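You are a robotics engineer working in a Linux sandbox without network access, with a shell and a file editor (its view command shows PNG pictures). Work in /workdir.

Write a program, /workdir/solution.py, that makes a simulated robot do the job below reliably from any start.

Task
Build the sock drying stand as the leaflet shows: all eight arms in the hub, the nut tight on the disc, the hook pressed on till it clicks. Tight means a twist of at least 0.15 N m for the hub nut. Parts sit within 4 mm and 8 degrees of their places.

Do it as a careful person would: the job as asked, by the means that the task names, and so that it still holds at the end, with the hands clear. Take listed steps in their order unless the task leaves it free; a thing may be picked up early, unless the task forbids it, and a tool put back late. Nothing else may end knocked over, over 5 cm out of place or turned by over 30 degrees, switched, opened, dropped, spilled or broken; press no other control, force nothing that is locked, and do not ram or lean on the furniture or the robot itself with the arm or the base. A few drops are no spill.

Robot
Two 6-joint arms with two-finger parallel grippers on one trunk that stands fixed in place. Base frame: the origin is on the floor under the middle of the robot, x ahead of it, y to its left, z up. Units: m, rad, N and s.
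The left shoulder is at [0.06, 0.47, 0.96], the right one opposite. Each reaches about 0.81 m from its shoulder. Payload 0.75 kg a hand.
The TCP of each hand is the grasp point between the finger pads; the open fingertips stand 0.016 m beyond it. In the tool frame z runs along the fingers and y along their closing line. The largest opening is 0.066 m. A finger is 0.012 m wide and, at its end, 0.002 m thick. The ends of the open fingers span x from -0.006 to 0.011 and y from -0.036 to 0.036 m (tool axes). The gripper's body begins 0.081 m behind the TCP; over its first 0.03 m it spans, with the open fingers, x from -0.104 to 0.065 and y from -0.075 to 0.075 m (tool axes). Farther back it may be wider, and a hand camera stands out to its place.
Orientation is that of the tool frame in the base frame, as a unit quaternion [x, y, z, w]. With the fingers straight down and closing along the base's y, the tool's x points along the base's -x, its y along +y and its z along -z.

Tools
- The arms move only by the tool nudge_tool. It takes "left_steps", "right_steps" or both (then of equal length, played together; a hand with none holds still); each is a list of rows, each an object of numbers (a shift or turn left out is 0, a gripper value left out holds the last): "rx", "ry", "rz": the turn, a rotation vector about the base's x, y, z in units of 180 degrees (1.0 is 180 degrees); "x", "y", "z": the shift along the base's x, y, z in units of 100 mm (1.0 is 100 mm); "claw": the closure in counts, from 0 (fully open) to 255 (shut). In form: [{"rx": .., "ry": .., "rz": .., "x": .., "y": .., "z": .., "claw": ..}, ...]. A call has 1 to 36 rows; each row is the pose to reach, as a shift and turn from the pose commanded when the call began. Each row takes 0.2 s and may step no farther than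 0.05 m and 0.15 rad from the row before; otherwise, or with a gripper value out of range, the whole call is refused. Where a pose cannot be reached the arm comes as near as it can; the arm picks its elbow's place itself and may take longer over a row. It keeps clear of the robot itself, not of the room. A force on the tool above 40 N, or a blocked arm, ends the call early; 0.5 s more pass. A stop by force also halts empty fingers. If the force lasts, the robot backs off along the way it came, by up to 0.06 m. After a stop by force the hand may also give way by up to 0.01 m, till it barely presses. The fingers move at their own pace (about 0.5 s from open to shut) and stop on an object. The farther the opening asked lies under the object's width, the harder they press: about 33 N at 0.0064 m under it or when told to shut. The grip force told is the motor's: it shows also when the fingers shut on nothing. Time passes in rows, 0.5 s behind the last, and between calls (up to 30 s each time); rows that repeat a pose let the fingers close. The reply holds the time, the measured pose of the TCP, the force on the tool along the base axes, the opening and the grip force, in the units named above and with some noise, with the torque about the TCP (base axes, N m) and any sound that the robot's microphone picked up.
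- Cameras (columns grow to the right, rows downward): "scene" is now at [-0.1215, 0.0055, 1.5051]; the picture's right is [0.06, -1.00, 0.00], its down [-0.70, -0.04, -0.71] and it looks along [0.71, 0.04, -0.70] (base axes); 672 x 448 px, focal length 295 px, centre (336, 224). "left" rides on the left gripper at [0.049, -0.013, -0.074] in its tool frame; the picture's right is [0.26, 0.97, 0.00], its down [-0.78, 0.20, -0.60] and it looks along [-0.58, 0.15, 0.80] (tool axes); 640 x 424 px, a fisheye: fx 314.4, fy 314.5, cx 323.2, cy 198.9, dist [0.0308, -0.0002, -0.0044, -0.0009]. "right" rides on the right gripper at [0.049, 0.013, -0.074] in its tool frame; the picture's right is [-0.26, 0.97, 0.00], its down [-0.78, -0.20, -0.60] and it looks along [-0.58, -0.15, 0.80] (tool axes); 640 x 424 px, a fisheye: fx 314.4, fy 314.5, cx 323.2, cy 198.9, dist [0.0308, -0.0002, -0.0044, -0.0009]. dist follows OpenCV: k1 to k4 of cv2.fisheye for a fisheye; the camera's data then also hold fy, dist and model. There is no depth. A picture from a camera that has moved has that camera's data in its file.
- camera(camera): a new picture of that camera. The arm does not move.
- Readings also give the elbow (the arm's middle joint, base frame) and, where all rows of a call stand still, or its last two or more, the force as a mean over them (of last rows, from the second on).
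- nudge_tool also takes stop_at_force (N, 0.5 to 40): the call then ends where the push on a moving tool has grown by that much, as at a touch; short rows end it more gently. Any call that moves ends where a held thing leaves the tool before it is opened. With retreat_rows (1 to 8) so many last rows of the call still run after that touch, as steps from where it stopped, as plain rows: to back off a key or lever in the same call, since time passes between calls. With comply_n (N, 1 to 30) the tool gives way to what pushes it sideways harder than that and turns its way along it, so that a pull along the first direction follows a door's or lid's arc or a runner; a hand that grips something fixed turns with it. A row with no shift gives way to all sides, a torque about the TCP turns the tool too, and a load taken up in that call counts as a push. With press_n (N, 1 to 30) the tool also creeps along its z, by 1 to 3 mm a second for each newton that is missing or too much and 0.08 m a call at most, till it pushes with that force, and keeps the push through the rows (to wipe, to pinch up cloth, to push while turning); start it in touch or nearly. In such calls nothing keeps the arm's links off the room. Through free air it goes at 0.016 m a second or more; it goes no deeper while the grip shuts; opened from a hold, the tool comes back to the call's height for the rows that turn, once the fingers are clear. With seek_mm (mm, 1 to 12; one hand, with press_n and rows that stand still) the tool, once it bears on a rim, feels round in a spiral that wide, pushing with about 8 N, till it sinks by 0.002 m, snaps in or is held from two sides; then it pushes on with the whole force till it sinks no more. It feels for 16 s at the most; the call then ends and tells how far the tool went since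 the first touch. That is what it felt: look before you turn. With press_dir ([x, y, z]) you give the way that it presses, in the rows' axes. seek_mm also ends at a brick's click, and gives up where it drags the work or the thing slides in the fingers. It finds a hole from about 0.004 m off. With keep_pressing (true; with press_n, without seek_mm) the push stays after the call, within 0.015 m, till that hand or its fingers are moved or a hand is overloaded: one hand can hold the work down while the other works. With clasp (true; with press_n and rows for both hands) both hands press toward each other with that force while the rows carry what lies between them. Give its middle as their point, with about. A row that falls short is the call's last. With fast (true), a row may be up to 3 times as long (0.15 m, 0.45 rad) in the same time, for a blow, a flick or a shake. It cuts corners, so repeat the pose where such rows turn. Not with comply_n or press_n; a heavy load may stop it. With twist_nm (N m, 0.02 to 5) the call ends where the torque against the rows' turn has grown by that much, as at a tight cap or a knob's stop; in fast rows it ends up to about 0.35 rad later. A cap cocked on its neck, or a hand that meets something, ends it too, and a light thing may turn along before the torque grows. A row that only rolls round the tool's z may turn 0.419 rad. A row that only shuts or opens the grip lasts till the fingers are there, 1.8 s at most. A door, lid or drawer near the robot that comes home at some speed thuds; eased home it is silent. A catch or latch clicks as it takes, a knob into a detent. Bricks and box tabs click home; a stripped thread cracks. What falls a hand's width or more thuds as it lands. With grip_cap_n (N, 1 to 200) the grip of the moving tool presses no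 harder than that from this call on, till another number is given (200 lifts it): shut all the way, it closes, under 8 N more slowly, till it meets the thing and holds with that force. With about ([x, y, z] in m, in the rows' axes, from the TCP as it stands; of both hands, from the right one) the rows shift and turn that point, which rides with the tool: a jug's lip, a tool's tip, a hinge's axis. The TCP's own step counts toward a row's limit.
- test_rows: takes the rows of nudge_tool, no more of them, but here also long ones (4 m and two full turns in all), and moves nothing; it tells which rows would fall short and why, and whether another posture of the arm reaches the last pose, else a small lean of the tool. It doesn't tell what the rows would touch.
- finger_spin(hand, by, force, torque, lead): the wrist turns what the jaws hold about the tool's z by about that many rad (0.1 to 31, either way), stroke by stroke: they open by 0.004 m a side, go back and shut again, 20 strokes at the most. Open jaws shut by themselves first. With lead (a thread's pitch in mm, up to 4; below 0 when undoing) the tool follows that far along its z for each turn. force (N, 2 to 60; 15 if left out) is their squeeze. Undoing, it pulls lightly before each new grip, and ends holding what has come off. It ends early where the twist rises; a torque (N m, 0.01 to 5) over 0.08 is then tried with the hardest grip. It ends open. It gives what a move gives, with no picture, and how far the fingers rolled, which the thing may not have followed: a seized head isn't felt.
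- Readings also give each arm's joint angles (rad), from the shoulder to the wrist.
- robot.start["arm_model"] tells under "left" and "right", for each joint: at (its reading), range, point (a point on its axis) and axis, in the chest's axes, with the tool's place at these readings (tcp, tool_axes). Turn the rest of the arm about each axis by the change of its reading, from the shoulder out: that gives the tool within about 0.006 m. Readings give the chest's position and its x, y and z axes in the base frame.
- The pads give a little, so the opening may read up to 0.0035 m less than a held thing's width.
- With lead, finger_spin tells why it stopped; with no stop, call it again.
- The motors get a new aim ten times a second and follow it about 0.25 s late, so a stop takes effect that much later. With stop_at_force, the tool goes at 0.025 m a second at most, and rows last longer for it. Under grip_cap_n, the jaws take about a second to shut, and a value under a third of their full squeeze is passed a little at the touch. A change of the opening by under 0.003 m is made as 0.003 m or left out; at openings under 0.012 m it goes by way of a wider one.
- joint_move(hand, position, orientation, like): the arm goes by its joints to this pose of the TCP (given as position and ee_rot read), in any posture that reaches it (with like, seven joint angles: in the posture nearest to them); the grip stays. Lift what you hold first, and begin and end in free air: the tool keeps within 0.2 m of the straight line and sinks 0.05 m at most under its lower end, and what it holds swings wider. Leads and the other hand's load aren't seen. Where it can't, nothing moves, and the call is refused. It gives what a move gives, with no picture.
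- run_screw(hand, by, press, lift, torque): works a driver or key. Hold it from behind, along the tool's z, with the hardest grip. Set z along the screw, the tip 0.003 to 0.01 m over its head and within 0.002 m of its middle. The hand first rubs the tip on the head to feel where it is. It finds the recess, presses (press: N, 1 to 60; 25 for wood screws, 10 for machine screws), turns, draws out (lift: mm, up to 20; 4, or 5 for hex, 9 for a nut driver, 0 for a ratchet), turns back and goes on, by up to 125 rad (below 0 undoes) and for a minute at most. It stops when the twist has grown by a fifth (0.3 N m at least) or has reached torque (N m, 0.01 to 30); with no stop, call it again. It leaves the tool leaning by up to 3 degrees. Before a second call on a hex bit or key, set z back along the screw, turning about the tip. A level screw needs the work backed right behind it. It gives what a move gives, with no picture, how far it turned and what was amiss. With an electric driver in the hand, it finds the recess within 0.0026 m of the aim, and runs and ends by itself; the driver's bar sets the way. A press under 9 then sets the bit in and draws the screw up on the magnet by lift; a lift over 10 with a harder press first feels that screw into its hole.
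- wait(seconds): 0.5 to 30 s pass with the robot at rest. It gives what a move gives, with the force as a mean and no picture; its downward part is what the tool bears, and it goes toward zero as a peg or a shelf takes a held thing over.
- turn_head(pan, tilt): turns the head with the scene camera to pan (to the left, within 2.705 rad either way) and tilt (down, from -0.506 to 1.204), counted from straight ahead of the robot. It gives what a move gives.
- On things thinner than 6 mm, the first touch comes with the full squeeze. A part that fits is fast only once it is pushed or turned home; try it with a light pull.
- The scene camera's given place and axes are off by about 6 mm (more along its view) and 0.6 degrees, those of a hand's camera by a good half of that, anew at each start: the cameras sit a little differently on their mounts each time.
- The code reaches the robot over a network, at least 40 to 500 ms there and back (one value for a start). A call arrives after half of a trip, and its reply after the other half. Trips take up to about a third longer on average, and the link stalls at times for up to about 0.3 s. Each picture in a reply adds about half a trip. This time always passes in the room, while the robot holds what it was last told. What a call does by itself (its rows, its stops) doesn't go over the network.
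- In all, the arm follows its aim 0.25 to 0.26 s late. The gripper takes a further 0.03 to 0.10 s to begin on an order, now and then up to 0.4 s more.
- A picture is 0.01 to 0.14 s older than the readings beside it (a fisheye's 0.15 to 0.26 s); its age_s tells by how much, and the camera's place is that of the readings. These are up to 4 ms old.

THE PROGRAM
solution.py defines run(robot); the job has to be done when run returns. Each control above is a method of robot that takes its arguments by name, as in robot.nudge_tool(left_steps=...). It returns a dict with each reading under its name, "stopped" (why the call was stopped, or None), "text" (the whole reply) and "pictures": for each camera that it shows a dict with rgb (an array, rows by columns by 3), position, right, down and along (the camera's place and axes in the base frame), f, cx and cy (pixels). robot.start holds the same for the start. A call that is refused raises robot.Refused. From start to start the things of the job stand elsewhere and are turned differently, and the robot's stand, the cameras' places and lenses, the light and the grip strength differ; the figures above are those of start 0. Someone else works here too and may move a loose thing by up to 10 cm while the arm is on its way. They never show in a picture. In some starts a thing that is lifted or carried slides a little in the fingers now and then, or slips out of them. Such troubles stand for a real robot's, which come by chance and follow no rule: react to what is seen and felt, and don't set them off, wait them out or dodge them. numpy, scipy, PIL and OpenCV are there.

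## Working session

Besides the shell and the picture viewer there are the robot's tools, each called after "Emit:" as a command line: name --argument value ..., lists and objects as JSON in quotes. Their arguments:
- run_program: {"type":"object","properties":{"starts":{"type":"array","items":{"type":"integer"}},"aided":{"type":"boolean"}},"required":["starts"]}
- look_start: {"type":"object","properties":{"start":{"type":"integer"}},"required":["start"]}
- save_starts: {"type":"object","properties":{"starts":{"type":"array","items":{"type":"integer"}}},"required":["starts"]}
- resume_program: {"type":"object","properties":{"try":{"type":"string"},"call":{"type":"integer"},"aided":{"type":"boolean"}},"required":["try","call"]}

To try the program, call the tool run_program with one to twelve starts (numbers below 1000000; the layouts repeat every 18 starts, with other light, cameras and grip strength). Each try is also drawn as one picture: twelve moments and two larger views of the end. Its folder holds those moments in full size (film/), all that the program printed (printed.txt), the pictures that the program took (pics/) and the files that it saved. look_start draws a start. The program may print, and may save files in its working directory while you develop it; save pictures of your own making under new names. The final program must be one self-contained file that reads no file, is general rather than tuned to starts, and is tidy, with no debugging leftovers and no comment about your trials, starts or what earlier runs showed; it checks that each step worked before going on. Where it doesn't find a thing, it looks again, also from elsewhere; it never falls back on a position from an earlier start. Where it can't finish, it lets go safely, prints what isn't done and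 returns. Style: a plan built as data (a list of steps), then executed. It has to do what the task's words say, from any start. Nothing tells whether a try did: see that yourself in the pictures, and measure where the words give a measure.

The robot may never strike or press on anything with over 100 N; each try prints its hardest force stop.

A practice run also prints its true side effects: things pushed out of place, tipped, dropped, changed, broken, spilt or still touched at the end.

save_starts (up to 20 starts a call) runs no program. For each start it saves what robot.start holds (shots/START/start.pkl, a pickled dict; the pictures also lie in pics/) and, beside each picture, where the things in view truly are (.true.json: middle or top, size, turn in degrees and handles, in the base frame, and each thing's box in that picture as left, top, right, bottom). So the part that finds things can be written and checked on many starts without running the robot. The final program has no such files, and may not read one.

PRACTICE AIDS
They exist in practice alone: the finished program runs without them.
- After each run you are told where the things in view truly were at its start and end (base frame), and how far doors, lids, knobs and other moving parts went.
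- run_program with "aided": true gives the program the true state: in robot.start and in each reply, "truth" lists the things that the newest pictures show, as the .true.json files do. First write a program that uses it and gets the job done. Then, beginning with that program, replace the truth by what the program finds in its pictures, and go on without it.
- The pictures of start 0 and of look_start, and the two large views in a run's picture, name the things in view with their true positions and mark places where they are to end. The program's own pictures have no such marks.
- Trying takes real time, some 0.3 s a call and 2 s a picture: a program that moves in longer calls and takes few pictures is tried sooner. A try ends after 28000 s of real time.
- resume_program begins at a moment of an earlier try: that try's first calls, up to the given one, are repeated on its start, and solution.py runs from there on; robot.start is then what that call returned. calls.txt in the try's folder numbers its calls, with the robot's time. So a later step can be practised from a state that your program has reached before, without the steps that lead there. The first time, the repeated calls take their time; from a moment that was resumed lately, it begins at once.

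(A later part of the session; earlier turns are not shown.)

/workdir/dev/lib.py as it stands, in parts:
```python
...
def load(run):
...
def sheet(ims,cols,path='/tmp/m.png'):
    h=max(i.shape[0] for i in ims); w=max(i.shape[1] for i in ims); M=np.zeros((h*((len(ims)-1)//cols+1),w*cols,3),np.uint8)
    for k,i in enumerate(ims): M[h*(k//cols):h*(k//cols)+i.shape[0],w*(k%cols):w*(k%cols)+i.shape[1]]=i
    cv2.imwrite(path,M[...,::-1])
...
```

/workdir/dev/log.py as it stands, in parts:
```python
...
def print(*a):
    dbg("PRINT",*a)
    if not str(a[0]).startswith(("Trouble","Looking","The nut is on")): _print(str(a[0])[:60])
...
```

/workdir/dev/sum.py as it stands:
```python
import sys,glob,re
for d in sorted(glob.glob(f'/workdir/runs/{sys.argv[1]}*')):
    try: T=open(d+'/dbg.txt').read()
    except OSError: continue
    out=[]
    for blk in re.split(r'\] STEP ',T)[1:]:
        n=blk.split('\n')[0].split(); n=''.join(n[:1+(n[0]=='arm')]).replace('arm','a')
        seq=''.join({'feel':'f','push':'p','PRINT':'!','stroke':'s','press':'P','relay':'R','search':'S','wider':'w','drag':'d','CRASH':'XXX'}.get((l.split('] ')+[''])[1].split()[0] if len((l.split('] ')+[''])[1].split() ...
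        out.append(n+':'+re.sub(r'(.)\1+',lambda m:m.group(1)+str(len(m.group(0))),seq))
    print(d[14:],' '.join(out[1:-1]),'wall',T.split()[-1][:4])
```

Emit:
run_program --starts '[46,48,50,51,53,39,42]' --aided true

```text
start 46: the program ran to its end; ended at 1065 s after 667 calls; force stops 0; side effects: none; picture: runs/035_start46/film.png
truly, at the start (base frame, m): sock stand foot middle [0.476, 0.064, 0.783], turned -173.0 degrees; square pole middle [0.538, -0.276, 0.836], turned -79.0 degrees; sock stand hub middle [0.354, -0.228, 0.809], turned 24.0 degrees; peg arm middle [0.299, 0.333, 0.797], turned -95.0 degrees; peg arm middle [0.335, 0.329, 0.797], turned -95.0 degrees; peg arm middle [0.371, 0.326, 0.797], turned -95.0 degrees; peg arm middle [0.406, 0.323, 0.797], turned -95.0 degrees; peg arm middle [0.442, 0.32, 0.797], turned -95.0 degrees; peg arm middle [0.478, 0.317, 0.797], turned -95.0 degrees; peg arm middle [0.514, 0.314, 0.797], turned -95.0 degrees; peg arm middle [0.55, 0.311, 0.797], turned -95.0 degrees; locking disc middle [0.447, -0.25, 0.766], turned -31.0 degrees; hub nut middle [0.339, -0.379, 0.767], turned 87.0 degrees; sock stand hook middle [0.598, -0.249, 0.759], turned -94.0 degrees; arm board middle [0.424, 0.317, 0.784], turned -95.0 degrees; hub board middle [0.442, -0.249, 0.767], turned -79.0 degrees
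truly, at the end (base frame, m): sock stand foot middle [0.391, 0.052, 0.783], turned -179.0 degrees; square pole middle [0.391, 0.052, 0.844], turned -89.0 degrees; sock stand hub middle [0.391, 0.052, 0.929], turned -89.0 degrees; peg arm middle [0.31, 0.051, 0.925], turned -180.0 degrees; peg arm middle [0.449, 0.109, 0.925], turned 45.0 degrees; peg arm middle [0.333, 0.109, 0.925], turned 135.0 degrees; peg arm middle [0.333, -0.006, 0.925], turned -135.0 degrees; peg arm middle [0.449, -0.005, 0.925], turned -45.0 degrees; peg arm middle [0.391, -0.03, 0.925], turned -91.0 degrees; peg arm middle [0.472, 0.053, 0.925], turned 0.0 degrees; peg arm middle [0.391, 0.133, 0.925], turned 90.0 degrees; locking disc middle [0.39, 0.051, 0.961], turned -60.0 degrees; hub nut middle [0.391, 0.052, 0.981], turned -100.0 degrees; sock stand hook middle [0.39, 0.052, 1.017], turned -165.0 degrees; arm board middle [0.42, 0.319, 0.784], turned -95.0 degrees
The stand is built.

start 48: the program ran to its end; ended at 1015 s after 655 calls; force stops 0; side effects: none; picture: runs/035_start48/film.png
truly, at the start (base frame, m): sock stand foot middle [0.366, 0.004, 0.781], turned 27.0 degrees; square pole middle [0.517, -0.328, 0.834], turned -81.0 degrees; sock stand hub middle [0.438, -0.251, 0.807], turned 55.0 degrees; peg arm middle [0.258, 0.255, 0.795], turned -91.0 degrees; peg arm middle [0.293, 0.255, 0.795], turned -91.0 degrees; peg arm middle [0.329, 0.254, 0.795], turned -91.0 degrees; peg arm middle [0.365, 0.254, 0.795], turned -91.0 degrees; peg arm middle [0.401, 0.253, 0.795], turned -91.0 degrees; peg arm middle [0.437, 0.253, 0.795], turned -91.0 degrees; peg arm middle [0.473, 0.252, 0.795], turned -91.0 degrees; peg arm middle [0.509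, 0.252, 0.795], turned -91.0 degrees; locking disc middle [0.545, -0.213, 0.761], turned 27.0 degrees; hub nut middle [0.29, -0.344, 0.766], turned 141.0 degrees; sock stand hook middle [0.296, -0.419, 0.757], turned 20.0 degrees; arm board middle [0.383, 0.249, 0.782], turned -91.0 degrees; hub board middle [0.421, -0.299, 0.765], turned -81.0 degrees
truly, at the end (base frame, m): sock stand foot middle [0.291, 0.011, 0.781], turned 15.0 degrees; square pole middle [0.291, 0.011, 0.842], turned -75.0 degrees; sock stand hub middle [0.291, 0.011, 0.927], turned 105.0 degrees; peg arm middle [0.271, 0.09, 0.922], turned 104.0 degrees; peg arm middle [0.212, -0.008, 0.923], turned -166.0 degrees; peg arm middle [0.371, 0.03, 0.923], turned 13.0 degrees; peg arm middle [0.311, -0.068, 0.923], turned -76.0 degrees; peg arm middle [0.249, -0.058, 0.923], turned -122.0 degrees; peg arm middle [0.221, 0.053, 0.923], turned 149.0 degrees; peg arm middle [0.36, -0.032, 0.923], turned -32.0 degrees; peg arm middle [0.334, 0.081, 0.922], turned 58.0 degrees; locking disc middle [0.291, 0.012, 0.959], turned 68.0 degrees; hub nut middle [0.291, 0.011, 0.979], turned -1.0 degrees; sock stand hook middle [0.291, 0.012, 1.014], turned 84.0 degrees
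The stand is built.

start 50: the program ran to its end; ended at 394 s after 205 calls; force stops 0; side effects: none; picture: runs/035_start50/film.png
truly, at the start (base frame, m): sock stand foot middle [0.494, 0.005, 0.782], turned 47.0 degrees; square pole middle [0.544, -0.379, 0.835], turned -97.0 degrees; sock stand hub middle [0.305, -0.254, 0.8], turned -10.0 degrees; peg arm middle [0.393, 0.269, 0.796], turned -98.0 degrees; peg arm middle [0.429, 0.264, 0.796], turned -98.0 degrees; peg arm middle [0.465, 0.259, 0.796], turned -98.0 degrees; peg arm middle [0.5, 0.254, 0.796], turned -98.0 degrees; peg arm middle [0.536, 0.248, 0.796], turned -98.0 degrees; peg arm middle [0.571, 0.243, 0.796], turned -98.0 degrees; peg arm middle [0.607, 0.238, 0.796], turned -98.0 degrees; peg arm middle [0.643, 0.233, 0.796], turned -98.0 degrees; locking disc middle [0.491, -0.263, 0.765], turned 36.0 degrees; hub nut middle [0.614, -0.335, 0.766], turned 73.0 degrees; sock stand hook middle [0.56, -0.27, 0.766], turned -3.0 degrees; hub board middle [0.46, -0.324, 0.766], turned -97.0 degrees; arm board middle [0.517, 0.247, 0.783], turned -98.0 degrees
truly, at the end (base frame, m): sock stand foot middle [0.369, 0.036, 0.782], turned 55.0 degrees; square pole middle [0.457, 0.032, 0.772], turned -125.0 degrees; sock stand hub middle [0.305, -0.254, 0.8], turned -10.0 degrees; peg arm middle [0.393, 0.269, 0.796], turned -98.0 degrees; peg arm middle [0.429, 0.264, 0.796], turned -98.0 degrees; peg arm middle [0.465, 0.259, 0.796], turned -98.0 degrees; peg arm middle [0.5, 0.254, 0.796], turned -98.0 degrees; peg arm middle [0.536, 0.248, 0.796], turned -98.0 degrees; peg arm middle [0.571, 0.243, 0.796], turned -98.0 degrees; peg arm middle [0.607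, 0.238, 0.796], turned -98.0 degrees; peg arm middle [0.643, 0.233, 0.796], turned -98.0 degrees; locking disc middle [0.489, -0.264, 0.765], turned 36.0 degrees; hub nut middle [0.614, -0.335, 0.766], turned 73.0 degrees; sock stand hook middle [0.558, -0.272, 0.766], turned -4.0 degrees
The pole has slipped.
Not done: pole into the foot; hub onto the pole; order the p

start 51: the program ran to its end; ended at 1047 s after 700 calls; force stops 0; side effects: none; picture: runs/035_start51/film.png
truly, at the start (base frame, m): sock stand foot middle [0.441, -0.108, 0.781], turned 55.0 degrees; square pole middle [0.473, -0.377, 0.833], turned -99.0 degrees; sock stand hub middle [0.277, -0.349, 0.807], turned 31.0 degrees; peg arm middle [0.34, 0.206, 0.794], turned -98.0 degrees; peg arm middle [0.376, 0.201, 0.794], turned -98.0 degrees; peg arm middle [0.411, 0.196, 0.794], turned -98.0 degrees; peg arm middle [0.447, 0.191, 0.794], turned -98.0 degrees; peg arm middle [0.483, 0.186, 0.794], turned -98.0 degrees; peg arm middle [0.518, 0.181, 0.794], turned -98.0 degrees; peg arm middle [0.554, 0.176, 0.794], turned -98.0 degrees; peg arm middle [0.59, 0.171, 0.794], turned -98.0 degrees; locking disc middle [0.375, -0.33, 0.763], turned 156.0 degrees; sock stand hook middle [0.462, -0.414, 0.763], turned 37.0 degrees; hub board middle [0.391, -0.318, 0.764], turned -99.0 degrees
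truly, at the end (base frame, m): sock stand foot middle [0.321, 0.016, 0.781], turned 65.0 degrees; square pole middle [0.321, 0.016, 0.841], turned -115.0 degrees; sock stand hub middle [0.321, 0.016, 0.927], turned -115.0 degrees; peg arm middle [0.296, 0.093, 0.922], turned 108.0 degrees; peg arm middle [0.244, -0.009, 0.922], turned -163.0 degrees; peg arm middle [0.345, -0.062, 0.922], turned -74.0 degrees; peg arm middle [0.249, 0.052, 0.922], turned 153.0 degrees; peg arm middle [0.358, 0.088, 0.922], turned 62.0 degrees; peg arm middle [0.399, 0.041, 0.922], turned 18.0 degrees; peg arm middle [0.283, -0.056, 0.922], turned -118.0 degrees; peg arm middle [0.394, -0.02, 0.922], turned -26.0 degrees; locking disc middle [0.322, 0.015, 0.959], turned 50.0 degrees; hub nut middle [0.321, 0.016, 0.979], turned 126.0 degrees; sock stand hook middle [0.321, 0.015, 1.014], turned -135.0 degrees
The stand is built.

start 53: the program ran to its end; ended at 1163 s after 670 calls; force stops 0; side effects: none; picture: runs/035_start53/film.png
truly, at the start (base frame, m): sock stand foot middle [0.545, -0.025, 0.779], turned -37.0 degrees; square pole middle [0.603, -0.41, 0.831], turned -86.0 degrees; sock stand hub middle [0.545, -0.297, 0.805], turned -51.0 degrees; peg arm middle [0.379, 0.303, 0.792], turned -94.0 degrees; peg arm middle [0.415, 0.3, 0.792], turned -94.0 degrees; peg arm middle [0.451, 0.298, 0.792], turned -94.0 degrees; peg arm middle [0.487, 0.295, 0.792], turned -94.0 degrees; peg arm middle [0.523, 0.292, 0.792], turned -94.0 degrees; peg arm middle [0.558, 0.29, 0.792], turned -94.0 degrees; peg arm middle [0.594, 0.287, 0.792], turned -94.0 degrees; peg arm middle [0.63, 0.285, 0.792], turned -94.0 degrees; locking disc middle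 [0.39, -0.427, 0.761], turned 159.0 degrees; hub nut middle [0.346, -0.293, 0.763], turned -161.0 degrees; sock stand hook middle [0.495, -0.385, 0.763], turned 127.0 degrees; arm board middle [0.504, 0.29, 0.779], turned -94.0 degrees
truly, at the end (base frame, m): sock stand foot middle [0.39, 0.051, 0.779], turned -28.0 degrees; square pole middle [0.39, 0.051, 0.839], turned -28.0 degrees; sock stand hub middle [0.39, 0.051, 0.925], turned 62.0 degrees; peg arm middle [0.369, 0.129, 0.92], turned 105.0 degrees; peg arm middle [0.311, 0.03, 0.92], turned -166.0 degrees; peg arm middle [0.41, -0.028, 0.92], turned -77.0 degrees; peg arm middle [0.469, 0.073, 0.92], turned 15.0 degrees; peg arm middle [0.32, 0.091, 0.92], turned 150.0 degrees; peg arm middle [0.431, 0.121, 0.92], turned 60.0 degrees; peg arm middle [0.349, -0.019, 0.92], turned -121.0 degrees; peg arm middle [0.461, 0.011, 0.92], turned -30.0 degrees; locking disc middle [0.39, 0.05, 0.957], turned 82.0 degrees; hub nut middle [0.39, 0.051, 0.977], turned 94.0 degrees; sock stand hook middle [0.39, 0.051, 1.012], turned 175.0 degrees
The stand is built.

start 39: the program ran to its end; ended at 1164 s after 707 calls; force stops 0; side effects: none; picture: runs/035_start39/film.png
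truly, at the start (base frame, m): sock stand foot middle [0.413, 0.037, 0.779], turned -129.0 degrees; square pole middle [0.583, -0.352, 0.831], turned -96.0 degrees; sock stand hub middle [0.541, -0.244, 0.805], turned -114.0 degrees; peg arm middle [0.313, 0.339, 0.792], turned -100.0 degrees; peg arm middle [0.348, 0.333, 0.792], turned -100.0 degrees; peg arm middle [0.384, 0.327, 0.792], turned -100.0 degrees; peg arm middle [0.419, 0.321, 0.792], turned -100.0 degrees; peg arm middle [0.455, 0.315, 0.792], turned -100.0 degrees; peg arm middle [0.49, 0.309, 0.792], turned -100.0 degrees; peg arm middle [0.526, 0.303, 0.792], turned -100.0 degrees; peg arm middle [0.561, 0.297, 0.792], turned -100.0 degrees; locking disc middle [0.318, -0.307, 0.753], turned 67.0 degrees; hub nut middle [0.487, -0.322, 0.771], turned 17.0 degrees; sock stand hook middle [0.353, -0.395, 0.755], turned -130.0 degrees; arm board middle [0.436, 0.314, 0.779], turned -100.0 degrees
truly, at the end (base frame, m): sock stand foot middle [0.336, 0.023, 0.779], turned -120.0 degrees; square pole middle [0.336, 0.023, 0.839], turned -30.0 degrees; sock stand hub middle [0.336, 0.023, 0.925], turned -120.0 degrees; peg arm middle [0.293, -0.046, 0.92], turned -123.0 degrees; peg arm middle [0.316, 0.102, 0.92], turned 104.0 degrees; peg arm middle [0.257, 0.004, 0.92], turned -167.0 degrees; peg arm middle [0.354, -0.056, 0.92], turned -78.0 degrees; peg arm middle [0.415, 0.043, 0.92], turned 13.0 degrees; peg arm middle [0.266, 0.066, 0.92], turned 148.0 degrees; peg arm middle [0.405, -0.019, 0.92], turned -32.0 degrees; peg arm middle [0.379, 0.092, 0.921], turned 58.0 degrees; locking disc middle [0.336, 0.024, 0.957], turned -53.0 degrees; hub nut middle [0.336, 0.023, 0.977], turned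 -97.0 degrees; sock stand hook middle [0.335, 0.023, 1.012], turned -162.0 degrees; arm board middle [0.432, 0.315, 0.779], turned -99.0 degrees
The stand is built.

start 42: the program ran to its end; ended at 1315 s after 708 calls; force stops 0; side effects: none; picture: runs/035_start42/film.png
truly, at the start (base frame, m): sock stand foot middle [0.571, -0.045, 0.767], turned -135.0 degrees; square pole middle [0.638, -0.423, 0.82], turned -77.0 degrees; sock stand hub middle [0.615, -0.351, 0.794], turned -104.0 degrees; peg arm middle [0.417, 0.183, 0.781], turned -80.0 degrees; peg arm middle [0.452, 0.189, 0.781], turned -80.0 degrees; peg arm middle [0.488, 0.195, 0.781], turned -80.0 degrees; peg arm middle [0.523, 0.202, 0.781], turned -80.0 degrees; peg arm middle [0.559, 0.208, 0.781], turned -80.0 degrees; peg arm middle [0.594, 0.214, 0.781], turned -80.0 degrees; peg arm middle [0.63, 0.22, 0.781], turned -80.0 degrees; peg arm middle [0.665, 0.227, 0.781], turned -80.0 degrees; locking disc middle [0.468, -0.353, 0.75], turned 155.0 degrees; hub nut middle [0.369, -0.394, 0.751], turned -21.0 degrees; sock stand hook middle [0.54, -0.337, 0.752], turned 108.0 degrees; hub board middle [0.54, -0.399, 0.751], turned -77.0 degrees; arm board middle [0.542, 0.201, 0.768], turned -80.0 degrees
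truly, at the end (base frame, m): sock stand foot middle [0.37, -0.001, 0.767], turned -119.0 degrees; square pole middle [0.37, -0.001, 0.828], turned -29.0 degrees; sock stand hub middle [0.37, -0.001, 0.914], turned -119.0 degrees; peg arm middle [0.291, -0.023, 0.909], turned -165.0 degrees; peg arm middle [0.348, 0.077, 0.909], turned 105.0 degrees; peg arm middle [0.411, 0.069, 0.909], turned 59.0 degrees; peg arm middle [0.299, 0.039, 0.909], turned 150.0 degrees; peg arm middle [0.392, -0.079, 0.909], turned -74.0 degrees; peg arm middle [0.33, -0.072, 0.909], turned -119.0 degrees; peg arm middle [0.448, 0.019, 0.909], turned 14.0 degrees; peg arm middle [0.44, -0.043, 0.909], turned -31.0 degrees; locking disc middle [0.369, -0.001, 0.946], turned 30.0 degrees; hub nut middle [0.37, -0.001, 0.965], turned 167.0 degrees; sock stand hook middle [0.369, -0.002, 1.001], turned -158.0 degrees
The stand is built.
```

```bash
cd /workdir; python3 dev/sum.py 035 | cut -c5-; grep -c pop runs/035*/dbg.txt | tr '\n' ' '; grep -h "touched" runs/035*/dbg.txt; sed -n '/STEP pole/,$p' runs/035_start50/dbg.txt | grep -Ev 'settled|MARK|feel|\] $' | cut -c1-150 | sed 's/  */ /g' | head -50
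```

```text
start39 place:d2 pole:f16!f11p4 hub:f2p2 order: a1:f2p a2:f3p2 a3:wf4p2 a4:wf9p2 a5:f4p2 a6:wf10p2w a7:f2p2 a8:f3p2 disc:f3p3 nut:wf2ps13! hook:wf4pP7 wall 2059
start42 place:d6 pole:f5p3 hub:f2p3 order: a1:w2fpw a2:f5p a3:f9p2 a4:f4p2 a5:f3p a6:f4p2 a7:f3p2 a8:w2f7p2 disc:w2f3p2 nut:w2f2s13! hook:Rwf2pP5 wall 2235
start46 place:d3 pole:f3p6 hub:f2p2 order: a1:f8p a2:wf2pw a3:f3p a4:f3p a5:wf3p a6:f2p2w a7:f3p a8:wf2p2 disc:wf3p nut:f2ps13! hook:w2f5pP5 wall 1914
start48 place:d2 pole:f3p3 hub:f8p6 order: a1:f3p2 a2:f2p a3:w2f2p a4:f5p2 a5:f2p a6:f3pw a7:f2p a8:f3p2 disc:f6p3 nut:f3s13! hook:f4pP7 wall 1912
start50 place:d3 pole:w!2S!wS3!wSRw!9 wall 580.
start51 place:d5 pole:f4p6 hub:f3p3 order: a1:wf18!f4p a2:f6p2 a3:f4p a4:f2pw a5:f2p2 a6:f2p2 a7:wf10p2 a8:fp disc:f4p nut:wf3s13! hook:!SRf3pP6 wall 1876
start53 place:d5 pole:f5p4 hub:f4p4 order: a1:wf3pw a2:f3p a3:f2p a4:f3p a5:f3p2 a6:f4p2w a7:f3p2 a8:f5p2 disc:fp nut:f2s13! hook:f2pP6 wall 1956
runs/035_start39/dbg.txt:0 runs/035_start42/dbg.txt:0 runs/035_start46/dbg.txt:0 runs/035_start48/dbg.txt:0 runs/035_start50/dbg.txt:0 runs/035_start51/dbg.txt:0 runs/035_start53/dbg.txt:0 [411 v103 787s]       touched [ 2.7 -3.9 11.6] 3 9 14 9 -2 -1
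[202 v57 348s]       touched [-7.2  4.7  9.3] -5 7 1 -3 -9 -1
[287 v78 475s]       touched [-2.3  4.1 13.9] -11 9 4 -5 -15 7
[609 v124 938s]       touched [-0.2 -8.6 19.8] 13 11 6 4 -16 1
[97 v35 200s]       touched [ 3.4 -2.6 -3.5] 26 -8 -2 25 -3 0
[82 v32 170s] STEP pole into the foot
[82 v32 170s] sits -238.9 -382.5 -8.0 0.6 2.5 -2646.4
[82 v32 170s] foot from 367.1 38.2 752.4 to None [0.529, 0.593]
[82 v32 170s] fetch pole (1.4354462483864388, 1, 38, [0, 3])
[82 v32 170s] grasp pole right lean 10 x up -0.17 skew 0 cost 0.2
[82 v32 170s] travel right [0, 14, 1] 0.22 0.37 1.48 -0.06 1.13 0.35 room 28 25 1
[84 v33 177s] refit pole m 0.54 s 79 0.0 -0.0 0.3 -0.3 2.9 -2.1 
[89 v33 184s] shut 0.0147 32.4 0.3 0.7 0.3 -1.8 -0.1 0.9
[90 v33 187s] travel right [0, 1] 1.03 0.82 0.61 -0.02 1.53 0.07 room 30 18 1
[91 v33 191s] travel left [0, 1] -0.42 0.69 1.38 -0.96 1.41 0.82 room 30 30 1
[94 v35 196s] wider m 0.40 s 85 4.9 -4.3 -4.4 -47.3 -32.0 -1.4
[94 v35 196s] refit pole m 0.40 s 85 4.9 -4.3 -4.4 -47.3 -32.0 -1.4 
[94 v35 196s] refit foot m 0.59 s 223 0.7 0.5 -0.1 -1.8 -1.6 -2.7 
[97 v35 200s] touched [ 3.4 -2.6 -3.5] 26 -8 -2 25 -3 0
[99 v36 202s] travel left [0, 7, 21, 1] -1.55 0.28 1.74 0.82 1.21 -0.67 room 30 30 1
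[102 v38 209s] refit pole m 0.43 s 133 5.0 -5.5 -0.9 -46.8 -37.7 -1.1 
[102 v38 209s] refit foot m 0.51 s 276 -0.3 -0.5 3.7 1.4 -0.0 -7.5 
[105 v38 214s] TEXT ['stopped (right hand): the held thing left the tool; the commanded pose is now the measured one']
[105 v38 214s] PRINT Trouble with 'pole into the foot': stopped (right hand): the held thing left the tool; the commanded pose is now the measured one
[107 v38 216s] PRINT The pole has slipped.
[107 v38 216s] travel right [0, 1] -0.53 -0.38 1.82 0.01 1.70 -0.01 room 30 30 1
[108 v38 222s] travel left [0, 1] -1.13 0.30 1.35 0.18 1.30 -1.15 room 30 30 1
[110 v39 225s] travel left [0, 1] -0.79 0.27 1.39 -0.22 1.32 0.56 room 30 30 1
[112 v40 229s] travel left [0, 1] -0.52 0.56 1.09 -0.58 1.52 -2.14 room 30 30 1
[114 v41 235s] stand m 0.55 s 373 0.7 0.5 -2.8 0.7 4.0 -24.8
[114 v41 235s] travel left [0, 13, 1] -0.49 0.34 2.24 -1.84 1.05 -1.54 room 30 29 1
[116 v42 241s] refit pole m 0.13 s 30 -3.3 -2.2 -2.6 -23.1 39.1 -0.4 
[116 v42 241s] travel left [0, 1] -0.94 0.18 1.72 -0.08 0.98 -0.11 room 30 30 1
[118 v43 248s] travel left [0, 1] -1.20 0.49 1.24 0.26 1.35 -1.76 room 30 30 1
[120 v44 252s] travel left [0, 1] -0.38 0.12 1.89 -0.83 1.07 -1.33 room 30 30 1
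[122 v45 256s] refit pole m 0.00 s 0 0.0 0.0 0.0 0.0 0.0 0.0 
[122 v45 256s] refit pole m 0.00 s 0 0.0 0.0 0.0 0.0 0.0 0.0 
[122 v45 256s] refit pole m 0.00 s 0 0.0 0.0 0.0 0.0 0.0 0.0 
[122 v45 256s] refit pole m 0.13 s 5 -0.2 -0.1 -0.1 74.9 -130.7 -19.9 
[122 v45 256s] refit pole m 0.11 s 5 -0.3 -0.2 -0.0 51.0 -86.8 19.1 
[122 v45 256s] refit pole m 0.14 s 50 8.9 4.4 10.9 25.1 127.8 -39.5 
[122 v45 256s] search pole m 0.47 s 22 314.2 206.0 760.9 0.33
[122 v45 256s] sits 101.9 143.2 -8.2 -30.1 31.1 -1071.7
[122 v45 256s] foot from 368.1 38.7 753.3 to None [0.529, 0.594]
[122 v45 256s] fetch pole (0.20199754476501453, 0, 84, [0, 1])
[122 v45 256s] grasp pole left lean 30 x up 0.50 skew 0 cost 0.0
[122 v45 256s] travel left [0, 15, 1] -0.99 0.37 1.57 0.30 1.58 0.67 room 30 25 1
[124 v46 265s] refit pole m 0.14 s 20 -0.5 0.2 -0.1 3.2 19.5 12.1 
[124 v46 265s] PRINT Trouble with 'pole into the foot': the pole is not where it was.
[124 v46 265s] travel left [0, 1] -1.42 0.11 1.99 0.56 1.31 0.37 room 30 30 1
[126 v47 268s] travel left [0, 1] -0.50 -0.15 2.13 -0.28 1.08 0.94 room 30 30 1
[128 v48 272s] travel left [0, 1] -0.22 0.53 1.45 -0.56 1.66 -0.69 room 30 30 1
[130 v49 277s] refit pole m 0.05 s 5 0.6 0.3 0.1 -0.9 2.9 7.4 
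[130 v49 277s] refit pole m 0.10 s 8 2.8 0.8 -1.7 -13.8 209.9 72.0 
[130 v49 277s] refit pole m 0.11 s 8 1.8 0.5 0.3 -3.1 93.1 93.6 
```

```bash
cd /workdir && python3 - <<'E'
exec(open('/workdir/dev/lib.py').read())
L,V,D=load('035_start50')
for n in (33,34,36,38,39,47,len(V)-1):
    for t in V[n].truth or []:
        if t['name'] in ('sock stand foot','square pole'): print(n,t['name'],t['centre'],t['yaw'],t['tilt'],t['foot_top_z'])
ims=[cv2.resize(V[n].rgb,(426,283)) for n in (34,35,36,37,38,41)]
sheet(ims,3)
for k in range(88,106):
    c=L[k]
    if c.get('side')=='right': print(k+1,c['name'][:5],c['r']['right_position'],c['r']['right_gripper_width'],c['r']['right_ft_force'])
E
sed -n '/\[130 v49/,$p' runs/035_start50/dbg.txt | grep -Ev 'settled|MARK|feel|\] $|refit pole m 0.[01]' | cut -c1-150 | sed 's/  */ /g' | head -50
```

```text
33 sock stand foot [0.369, 0.036, 0.782] 55.0 0 [0.752, 0.813]
33 square pole [0.544, -0.379, 0.835] -97.0 0 [0.76, 0.91]
34 sock stand foot [0.369, 0.036, 0.782] 55.0 0 [0.752, 0.813]
34 square pole [0.387, 0.022, 0.881] -36.0 4 [0.805, 0.957]
36 sock stand foot [0.369, 0.036, 0.782] 55.0 0 [0.752, 0.813]
36 square pole [0.387, 0.022, 0.874] -37.0 5 [0.799, 0.95]
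38 sock stand foot [0.369, 0.036, 0.782] 55.0 0 [0.752, 0.813]
38 square pole [0.387, 0.022, 0.874] -37.0 5 [0.799, 0.95]
39 sock stand foot [0.369, 0.036, 0.782] 55.0 0 [0.752, 0.813]
39 square pole [0.457, 0.032, 0.772] -125.0 81 [0.751, 0.793]
47 sock stand foot [0.369, 0.036, 0.782] 55.0 0 [0.752, 0.813]
47 square pole [0.457, 0.032, 0.772] -125.0 81 [0.751, 0.793]
59 sock stand foot [0.369, 0.036, 0.782] 55.0 0 [0.752, 0.813]
59 square pole [0.457, 0.032, 0.772] -125.0 81 [0.751, 0.793]
89 nudge [0.5443, -0.3791, 0.8934] 0.0147 [4.7, 2.0, 7.4]
90 nudge [0.5435, -0.3791, 0.947] 0.0147 [0.1, 1.3, -5.2]
91 nudge [0.3835, 0.0229, 0.9586] 0.015 [-1.6, -9.8, -1.1]
95 nudge [0.3763, 0.0272, 0.9509] 0.0162 [11.2, 13.4, 1.4]
96 joint [0.3768, 0.0269, 0.951] 0.0162 [8.5, 9.0, 1.0]
97 joint [0.3763, 0.0281, 0.9506] 0.0163 [3.4, -2.6, -3.5]
98 joint [0.3817, 0.0242, 0.9523] 0.0157 [0.4, -3.5, -4.5]
103 joint [0.3752, 0.0325, 0.9563] 0.017 [11.6, 12.1, 1.2]
104 joint [0.3692, 0.0331, 0.9563] 0.0173 [4.9, 4.2, -0.9]
105 joint [0.3568, 0.0388, 0.9567] 0.0 [1.7, 2.7, 1.0]
106 joint [0.3568, 0.0388, 0.9567] 0.0 [2.8, 1.8, 1.4]
[130 v49 277s] wider m 0.29 s 91 5.4 -6.9 5.1 15.6 -195.0 32.9
[130 v49 277s] refit pole m 0.29 s 91 5.4 -6.9 5.1 15.6 -195.0 32.9 
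[130 v49 277s] search pole m 0.36 s 43 169.4 436.8 754.2 0.32
[130 v49 277s] travel left [0, 1] -0.35 0.52 1.48 -0.71 1.44 -0.97 room 30 30 1
[132 v50 281s] travel left [0, 1] -0.58 -0.01 2.09 -0.59 0.87 -0.18 room 30 30 1
[134 v51 284s] travel left [0, 1] -1.17 0.20 1.69 0.25 1.12 -1.51 room 30 30 1
[136 v52 287s] search pole m 0.31 s 127 288.4 168.9 782.6 0.27
[136 v52 287s] travel left [0, 1] -0.71 -0.40 2.35 0.23 1.02 -1.33 room 30 30 1
[138 v53 294s] travel left [0, 1] -0.29 0.33 1.54 -0.09 1.58 -1.90 room 30 30 1
[140 v54 297s] travel left [0, 1] 0.26 0.18 1.90 -0.49 1.42 -1.49 room 30 30 1
[142 v55 300s] search pole m 0.54 s 100 163.6 561.7 765.8 0.48
[142 v55 300s] sits 177.6 385.9 -1.2 -1371.8 846.9 -573.5
[142 v55 300s] foot from 368.1 38.7 753.3 to None [0.529, 0.594]
[142 v55 300s] fetch pole None
[142 v55 300s] PRINT Trouble with 'pole into the foot': no grip brings the pole to its place.
[142 v55 300s] travel left [0, 1] 0.16 -0.28 2.28 -0.04 1.46 -1.72 room 30 30 1
[144 v56 305s] travel left [0, 1] 0.93 -0.45 2.42 -0.19 1.43 -2.22 room 30 30 1
[146 v57 309s] travel left [0, 14, 1] -0.78 -0.15 2.30 0.16 1.55 -0.38 room 30 30 1
[148 v58 317s] wider m 0.30 s 115 0.4 6.0 5.9 7.9 296.8 -6.6
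[148 v58 317s] refit pole m 0.27 s 105 0.9 0.5 0.8 5.8 48.8 -0.8 
[148 v58 317s] search pole m 0.51 s 68 321.8 448.3 775.3 0.33
[148 v58 317s] sits 300.6 282.0 6.5 1082.8 -1135.9 -381.4
[148 v58 317s] foot from 368.1 38.7 753.3 to None [0.529, 0.594]
[148 v58 317s] fetch pole None
[148 v58 317s] relay 5.2624194771765325 (0, 180) (0, 121) 460.0 455.0 760.1
[148 v58 317s] grasp pole left lean 120 x up 0.87 skew 0 cost 1.8
[148 v58 317s] travel left [0, 19, 1] 0.19 0.09 2.84 -1.77 0.70 0.58 room 30 9 1
[150 v59 326s] wider m 0.47 s 102 -10.7 -12.4 3.8 -10.5 -40.7 -2.9
[150 v59 326s] refit pole m 0.41 s 96 -8.2 -2.7 1.4 -13.0 -39.3 -4.3 
[156 v59 334s] shut 0.0 25.6 2.4 0.1 0.6 -0.3 -13.1 7.1
[158 v59 337s] PRINT Trouble with 'pole into the foot': the fingers did not close on the pole.
[160 v59 339s] TEXT ["left hand out of reach, approached as far as the arm can: row 1 (row 1: the arm would meet the robot's body; short by 0.005 m
[160 v59 339s] PRINT Trouble with 'pole into the foot': the left arm fell short.
[163 v59 343s] TEXT ["left hand out of reach, approached as far as the arm can: row 1 (row 1: the arm would meet the robot's body; short by 0.013 m
[163 v59 343s] PRINT Trouble with 'pole into the foot': the left arm fell short.
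[166 v59 346s] TEXT ["left hand out of reach, approached as far as the arm can: row 1 (row 1: the arm would meet the robot's body; short by 0.013 m
[166 v59 346s] PRINT Trouble with 'pole into the foot': the left arm fell short.
[169 v59 350s] TEXT ["left hand out of reach, approached as far as the arm can: row 1 (row 1: the arm would meet the robot's body; short by 0.012 m
[169 v59 350s] PRINT Trouble with 'pole into the foot': the left arm fell short.
[172 v59 353s] TEXT ["left hand out of reach, approached as far as the arm can: row 1 (row 1: the arm would meet the robot's body; short by 0.012 m
[172 v59 353s] PRINT Trouble with 'pole into the foot': the left arm fell short.
[175 v59 356s] TEXT ["left hand out of reach, approached as far as the arm can: row 1 (row 1: the arm would meet the robot's body; short by 0.014 m
[175 v59 356s] PRINT Trouble with 'pole into the foot': the left arm fell short.
[178 v59 359s] TEXT ["left hand out of reach, approached as far as the arm can: row 1 (row 1: the arm would meet the robot's body; short by 0.012 m
[178 v59 359s] PRINT Trouble with 'pole into the foot': the left arm fell short.
[181 v59 363s] TEXT ["left hand out of reach, approached as far as the arm can: row 1 (row 1: the arm would meet the robot's body; short by 0.014 m
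[181 v59 363s] PRINT Trouble with 'pole into the foot': the left arm fell short.
[181 v59 363s] STEP hands clear
[184 v59 366s] TEXT ["left hand out of reach, approached as far as the arm can: row 1 (row 1: the arm would meet the robot's body; short by 0.012 m
[184 v59 366s] PRINT Trouble with 'hands clear': the left arm fell short.
```

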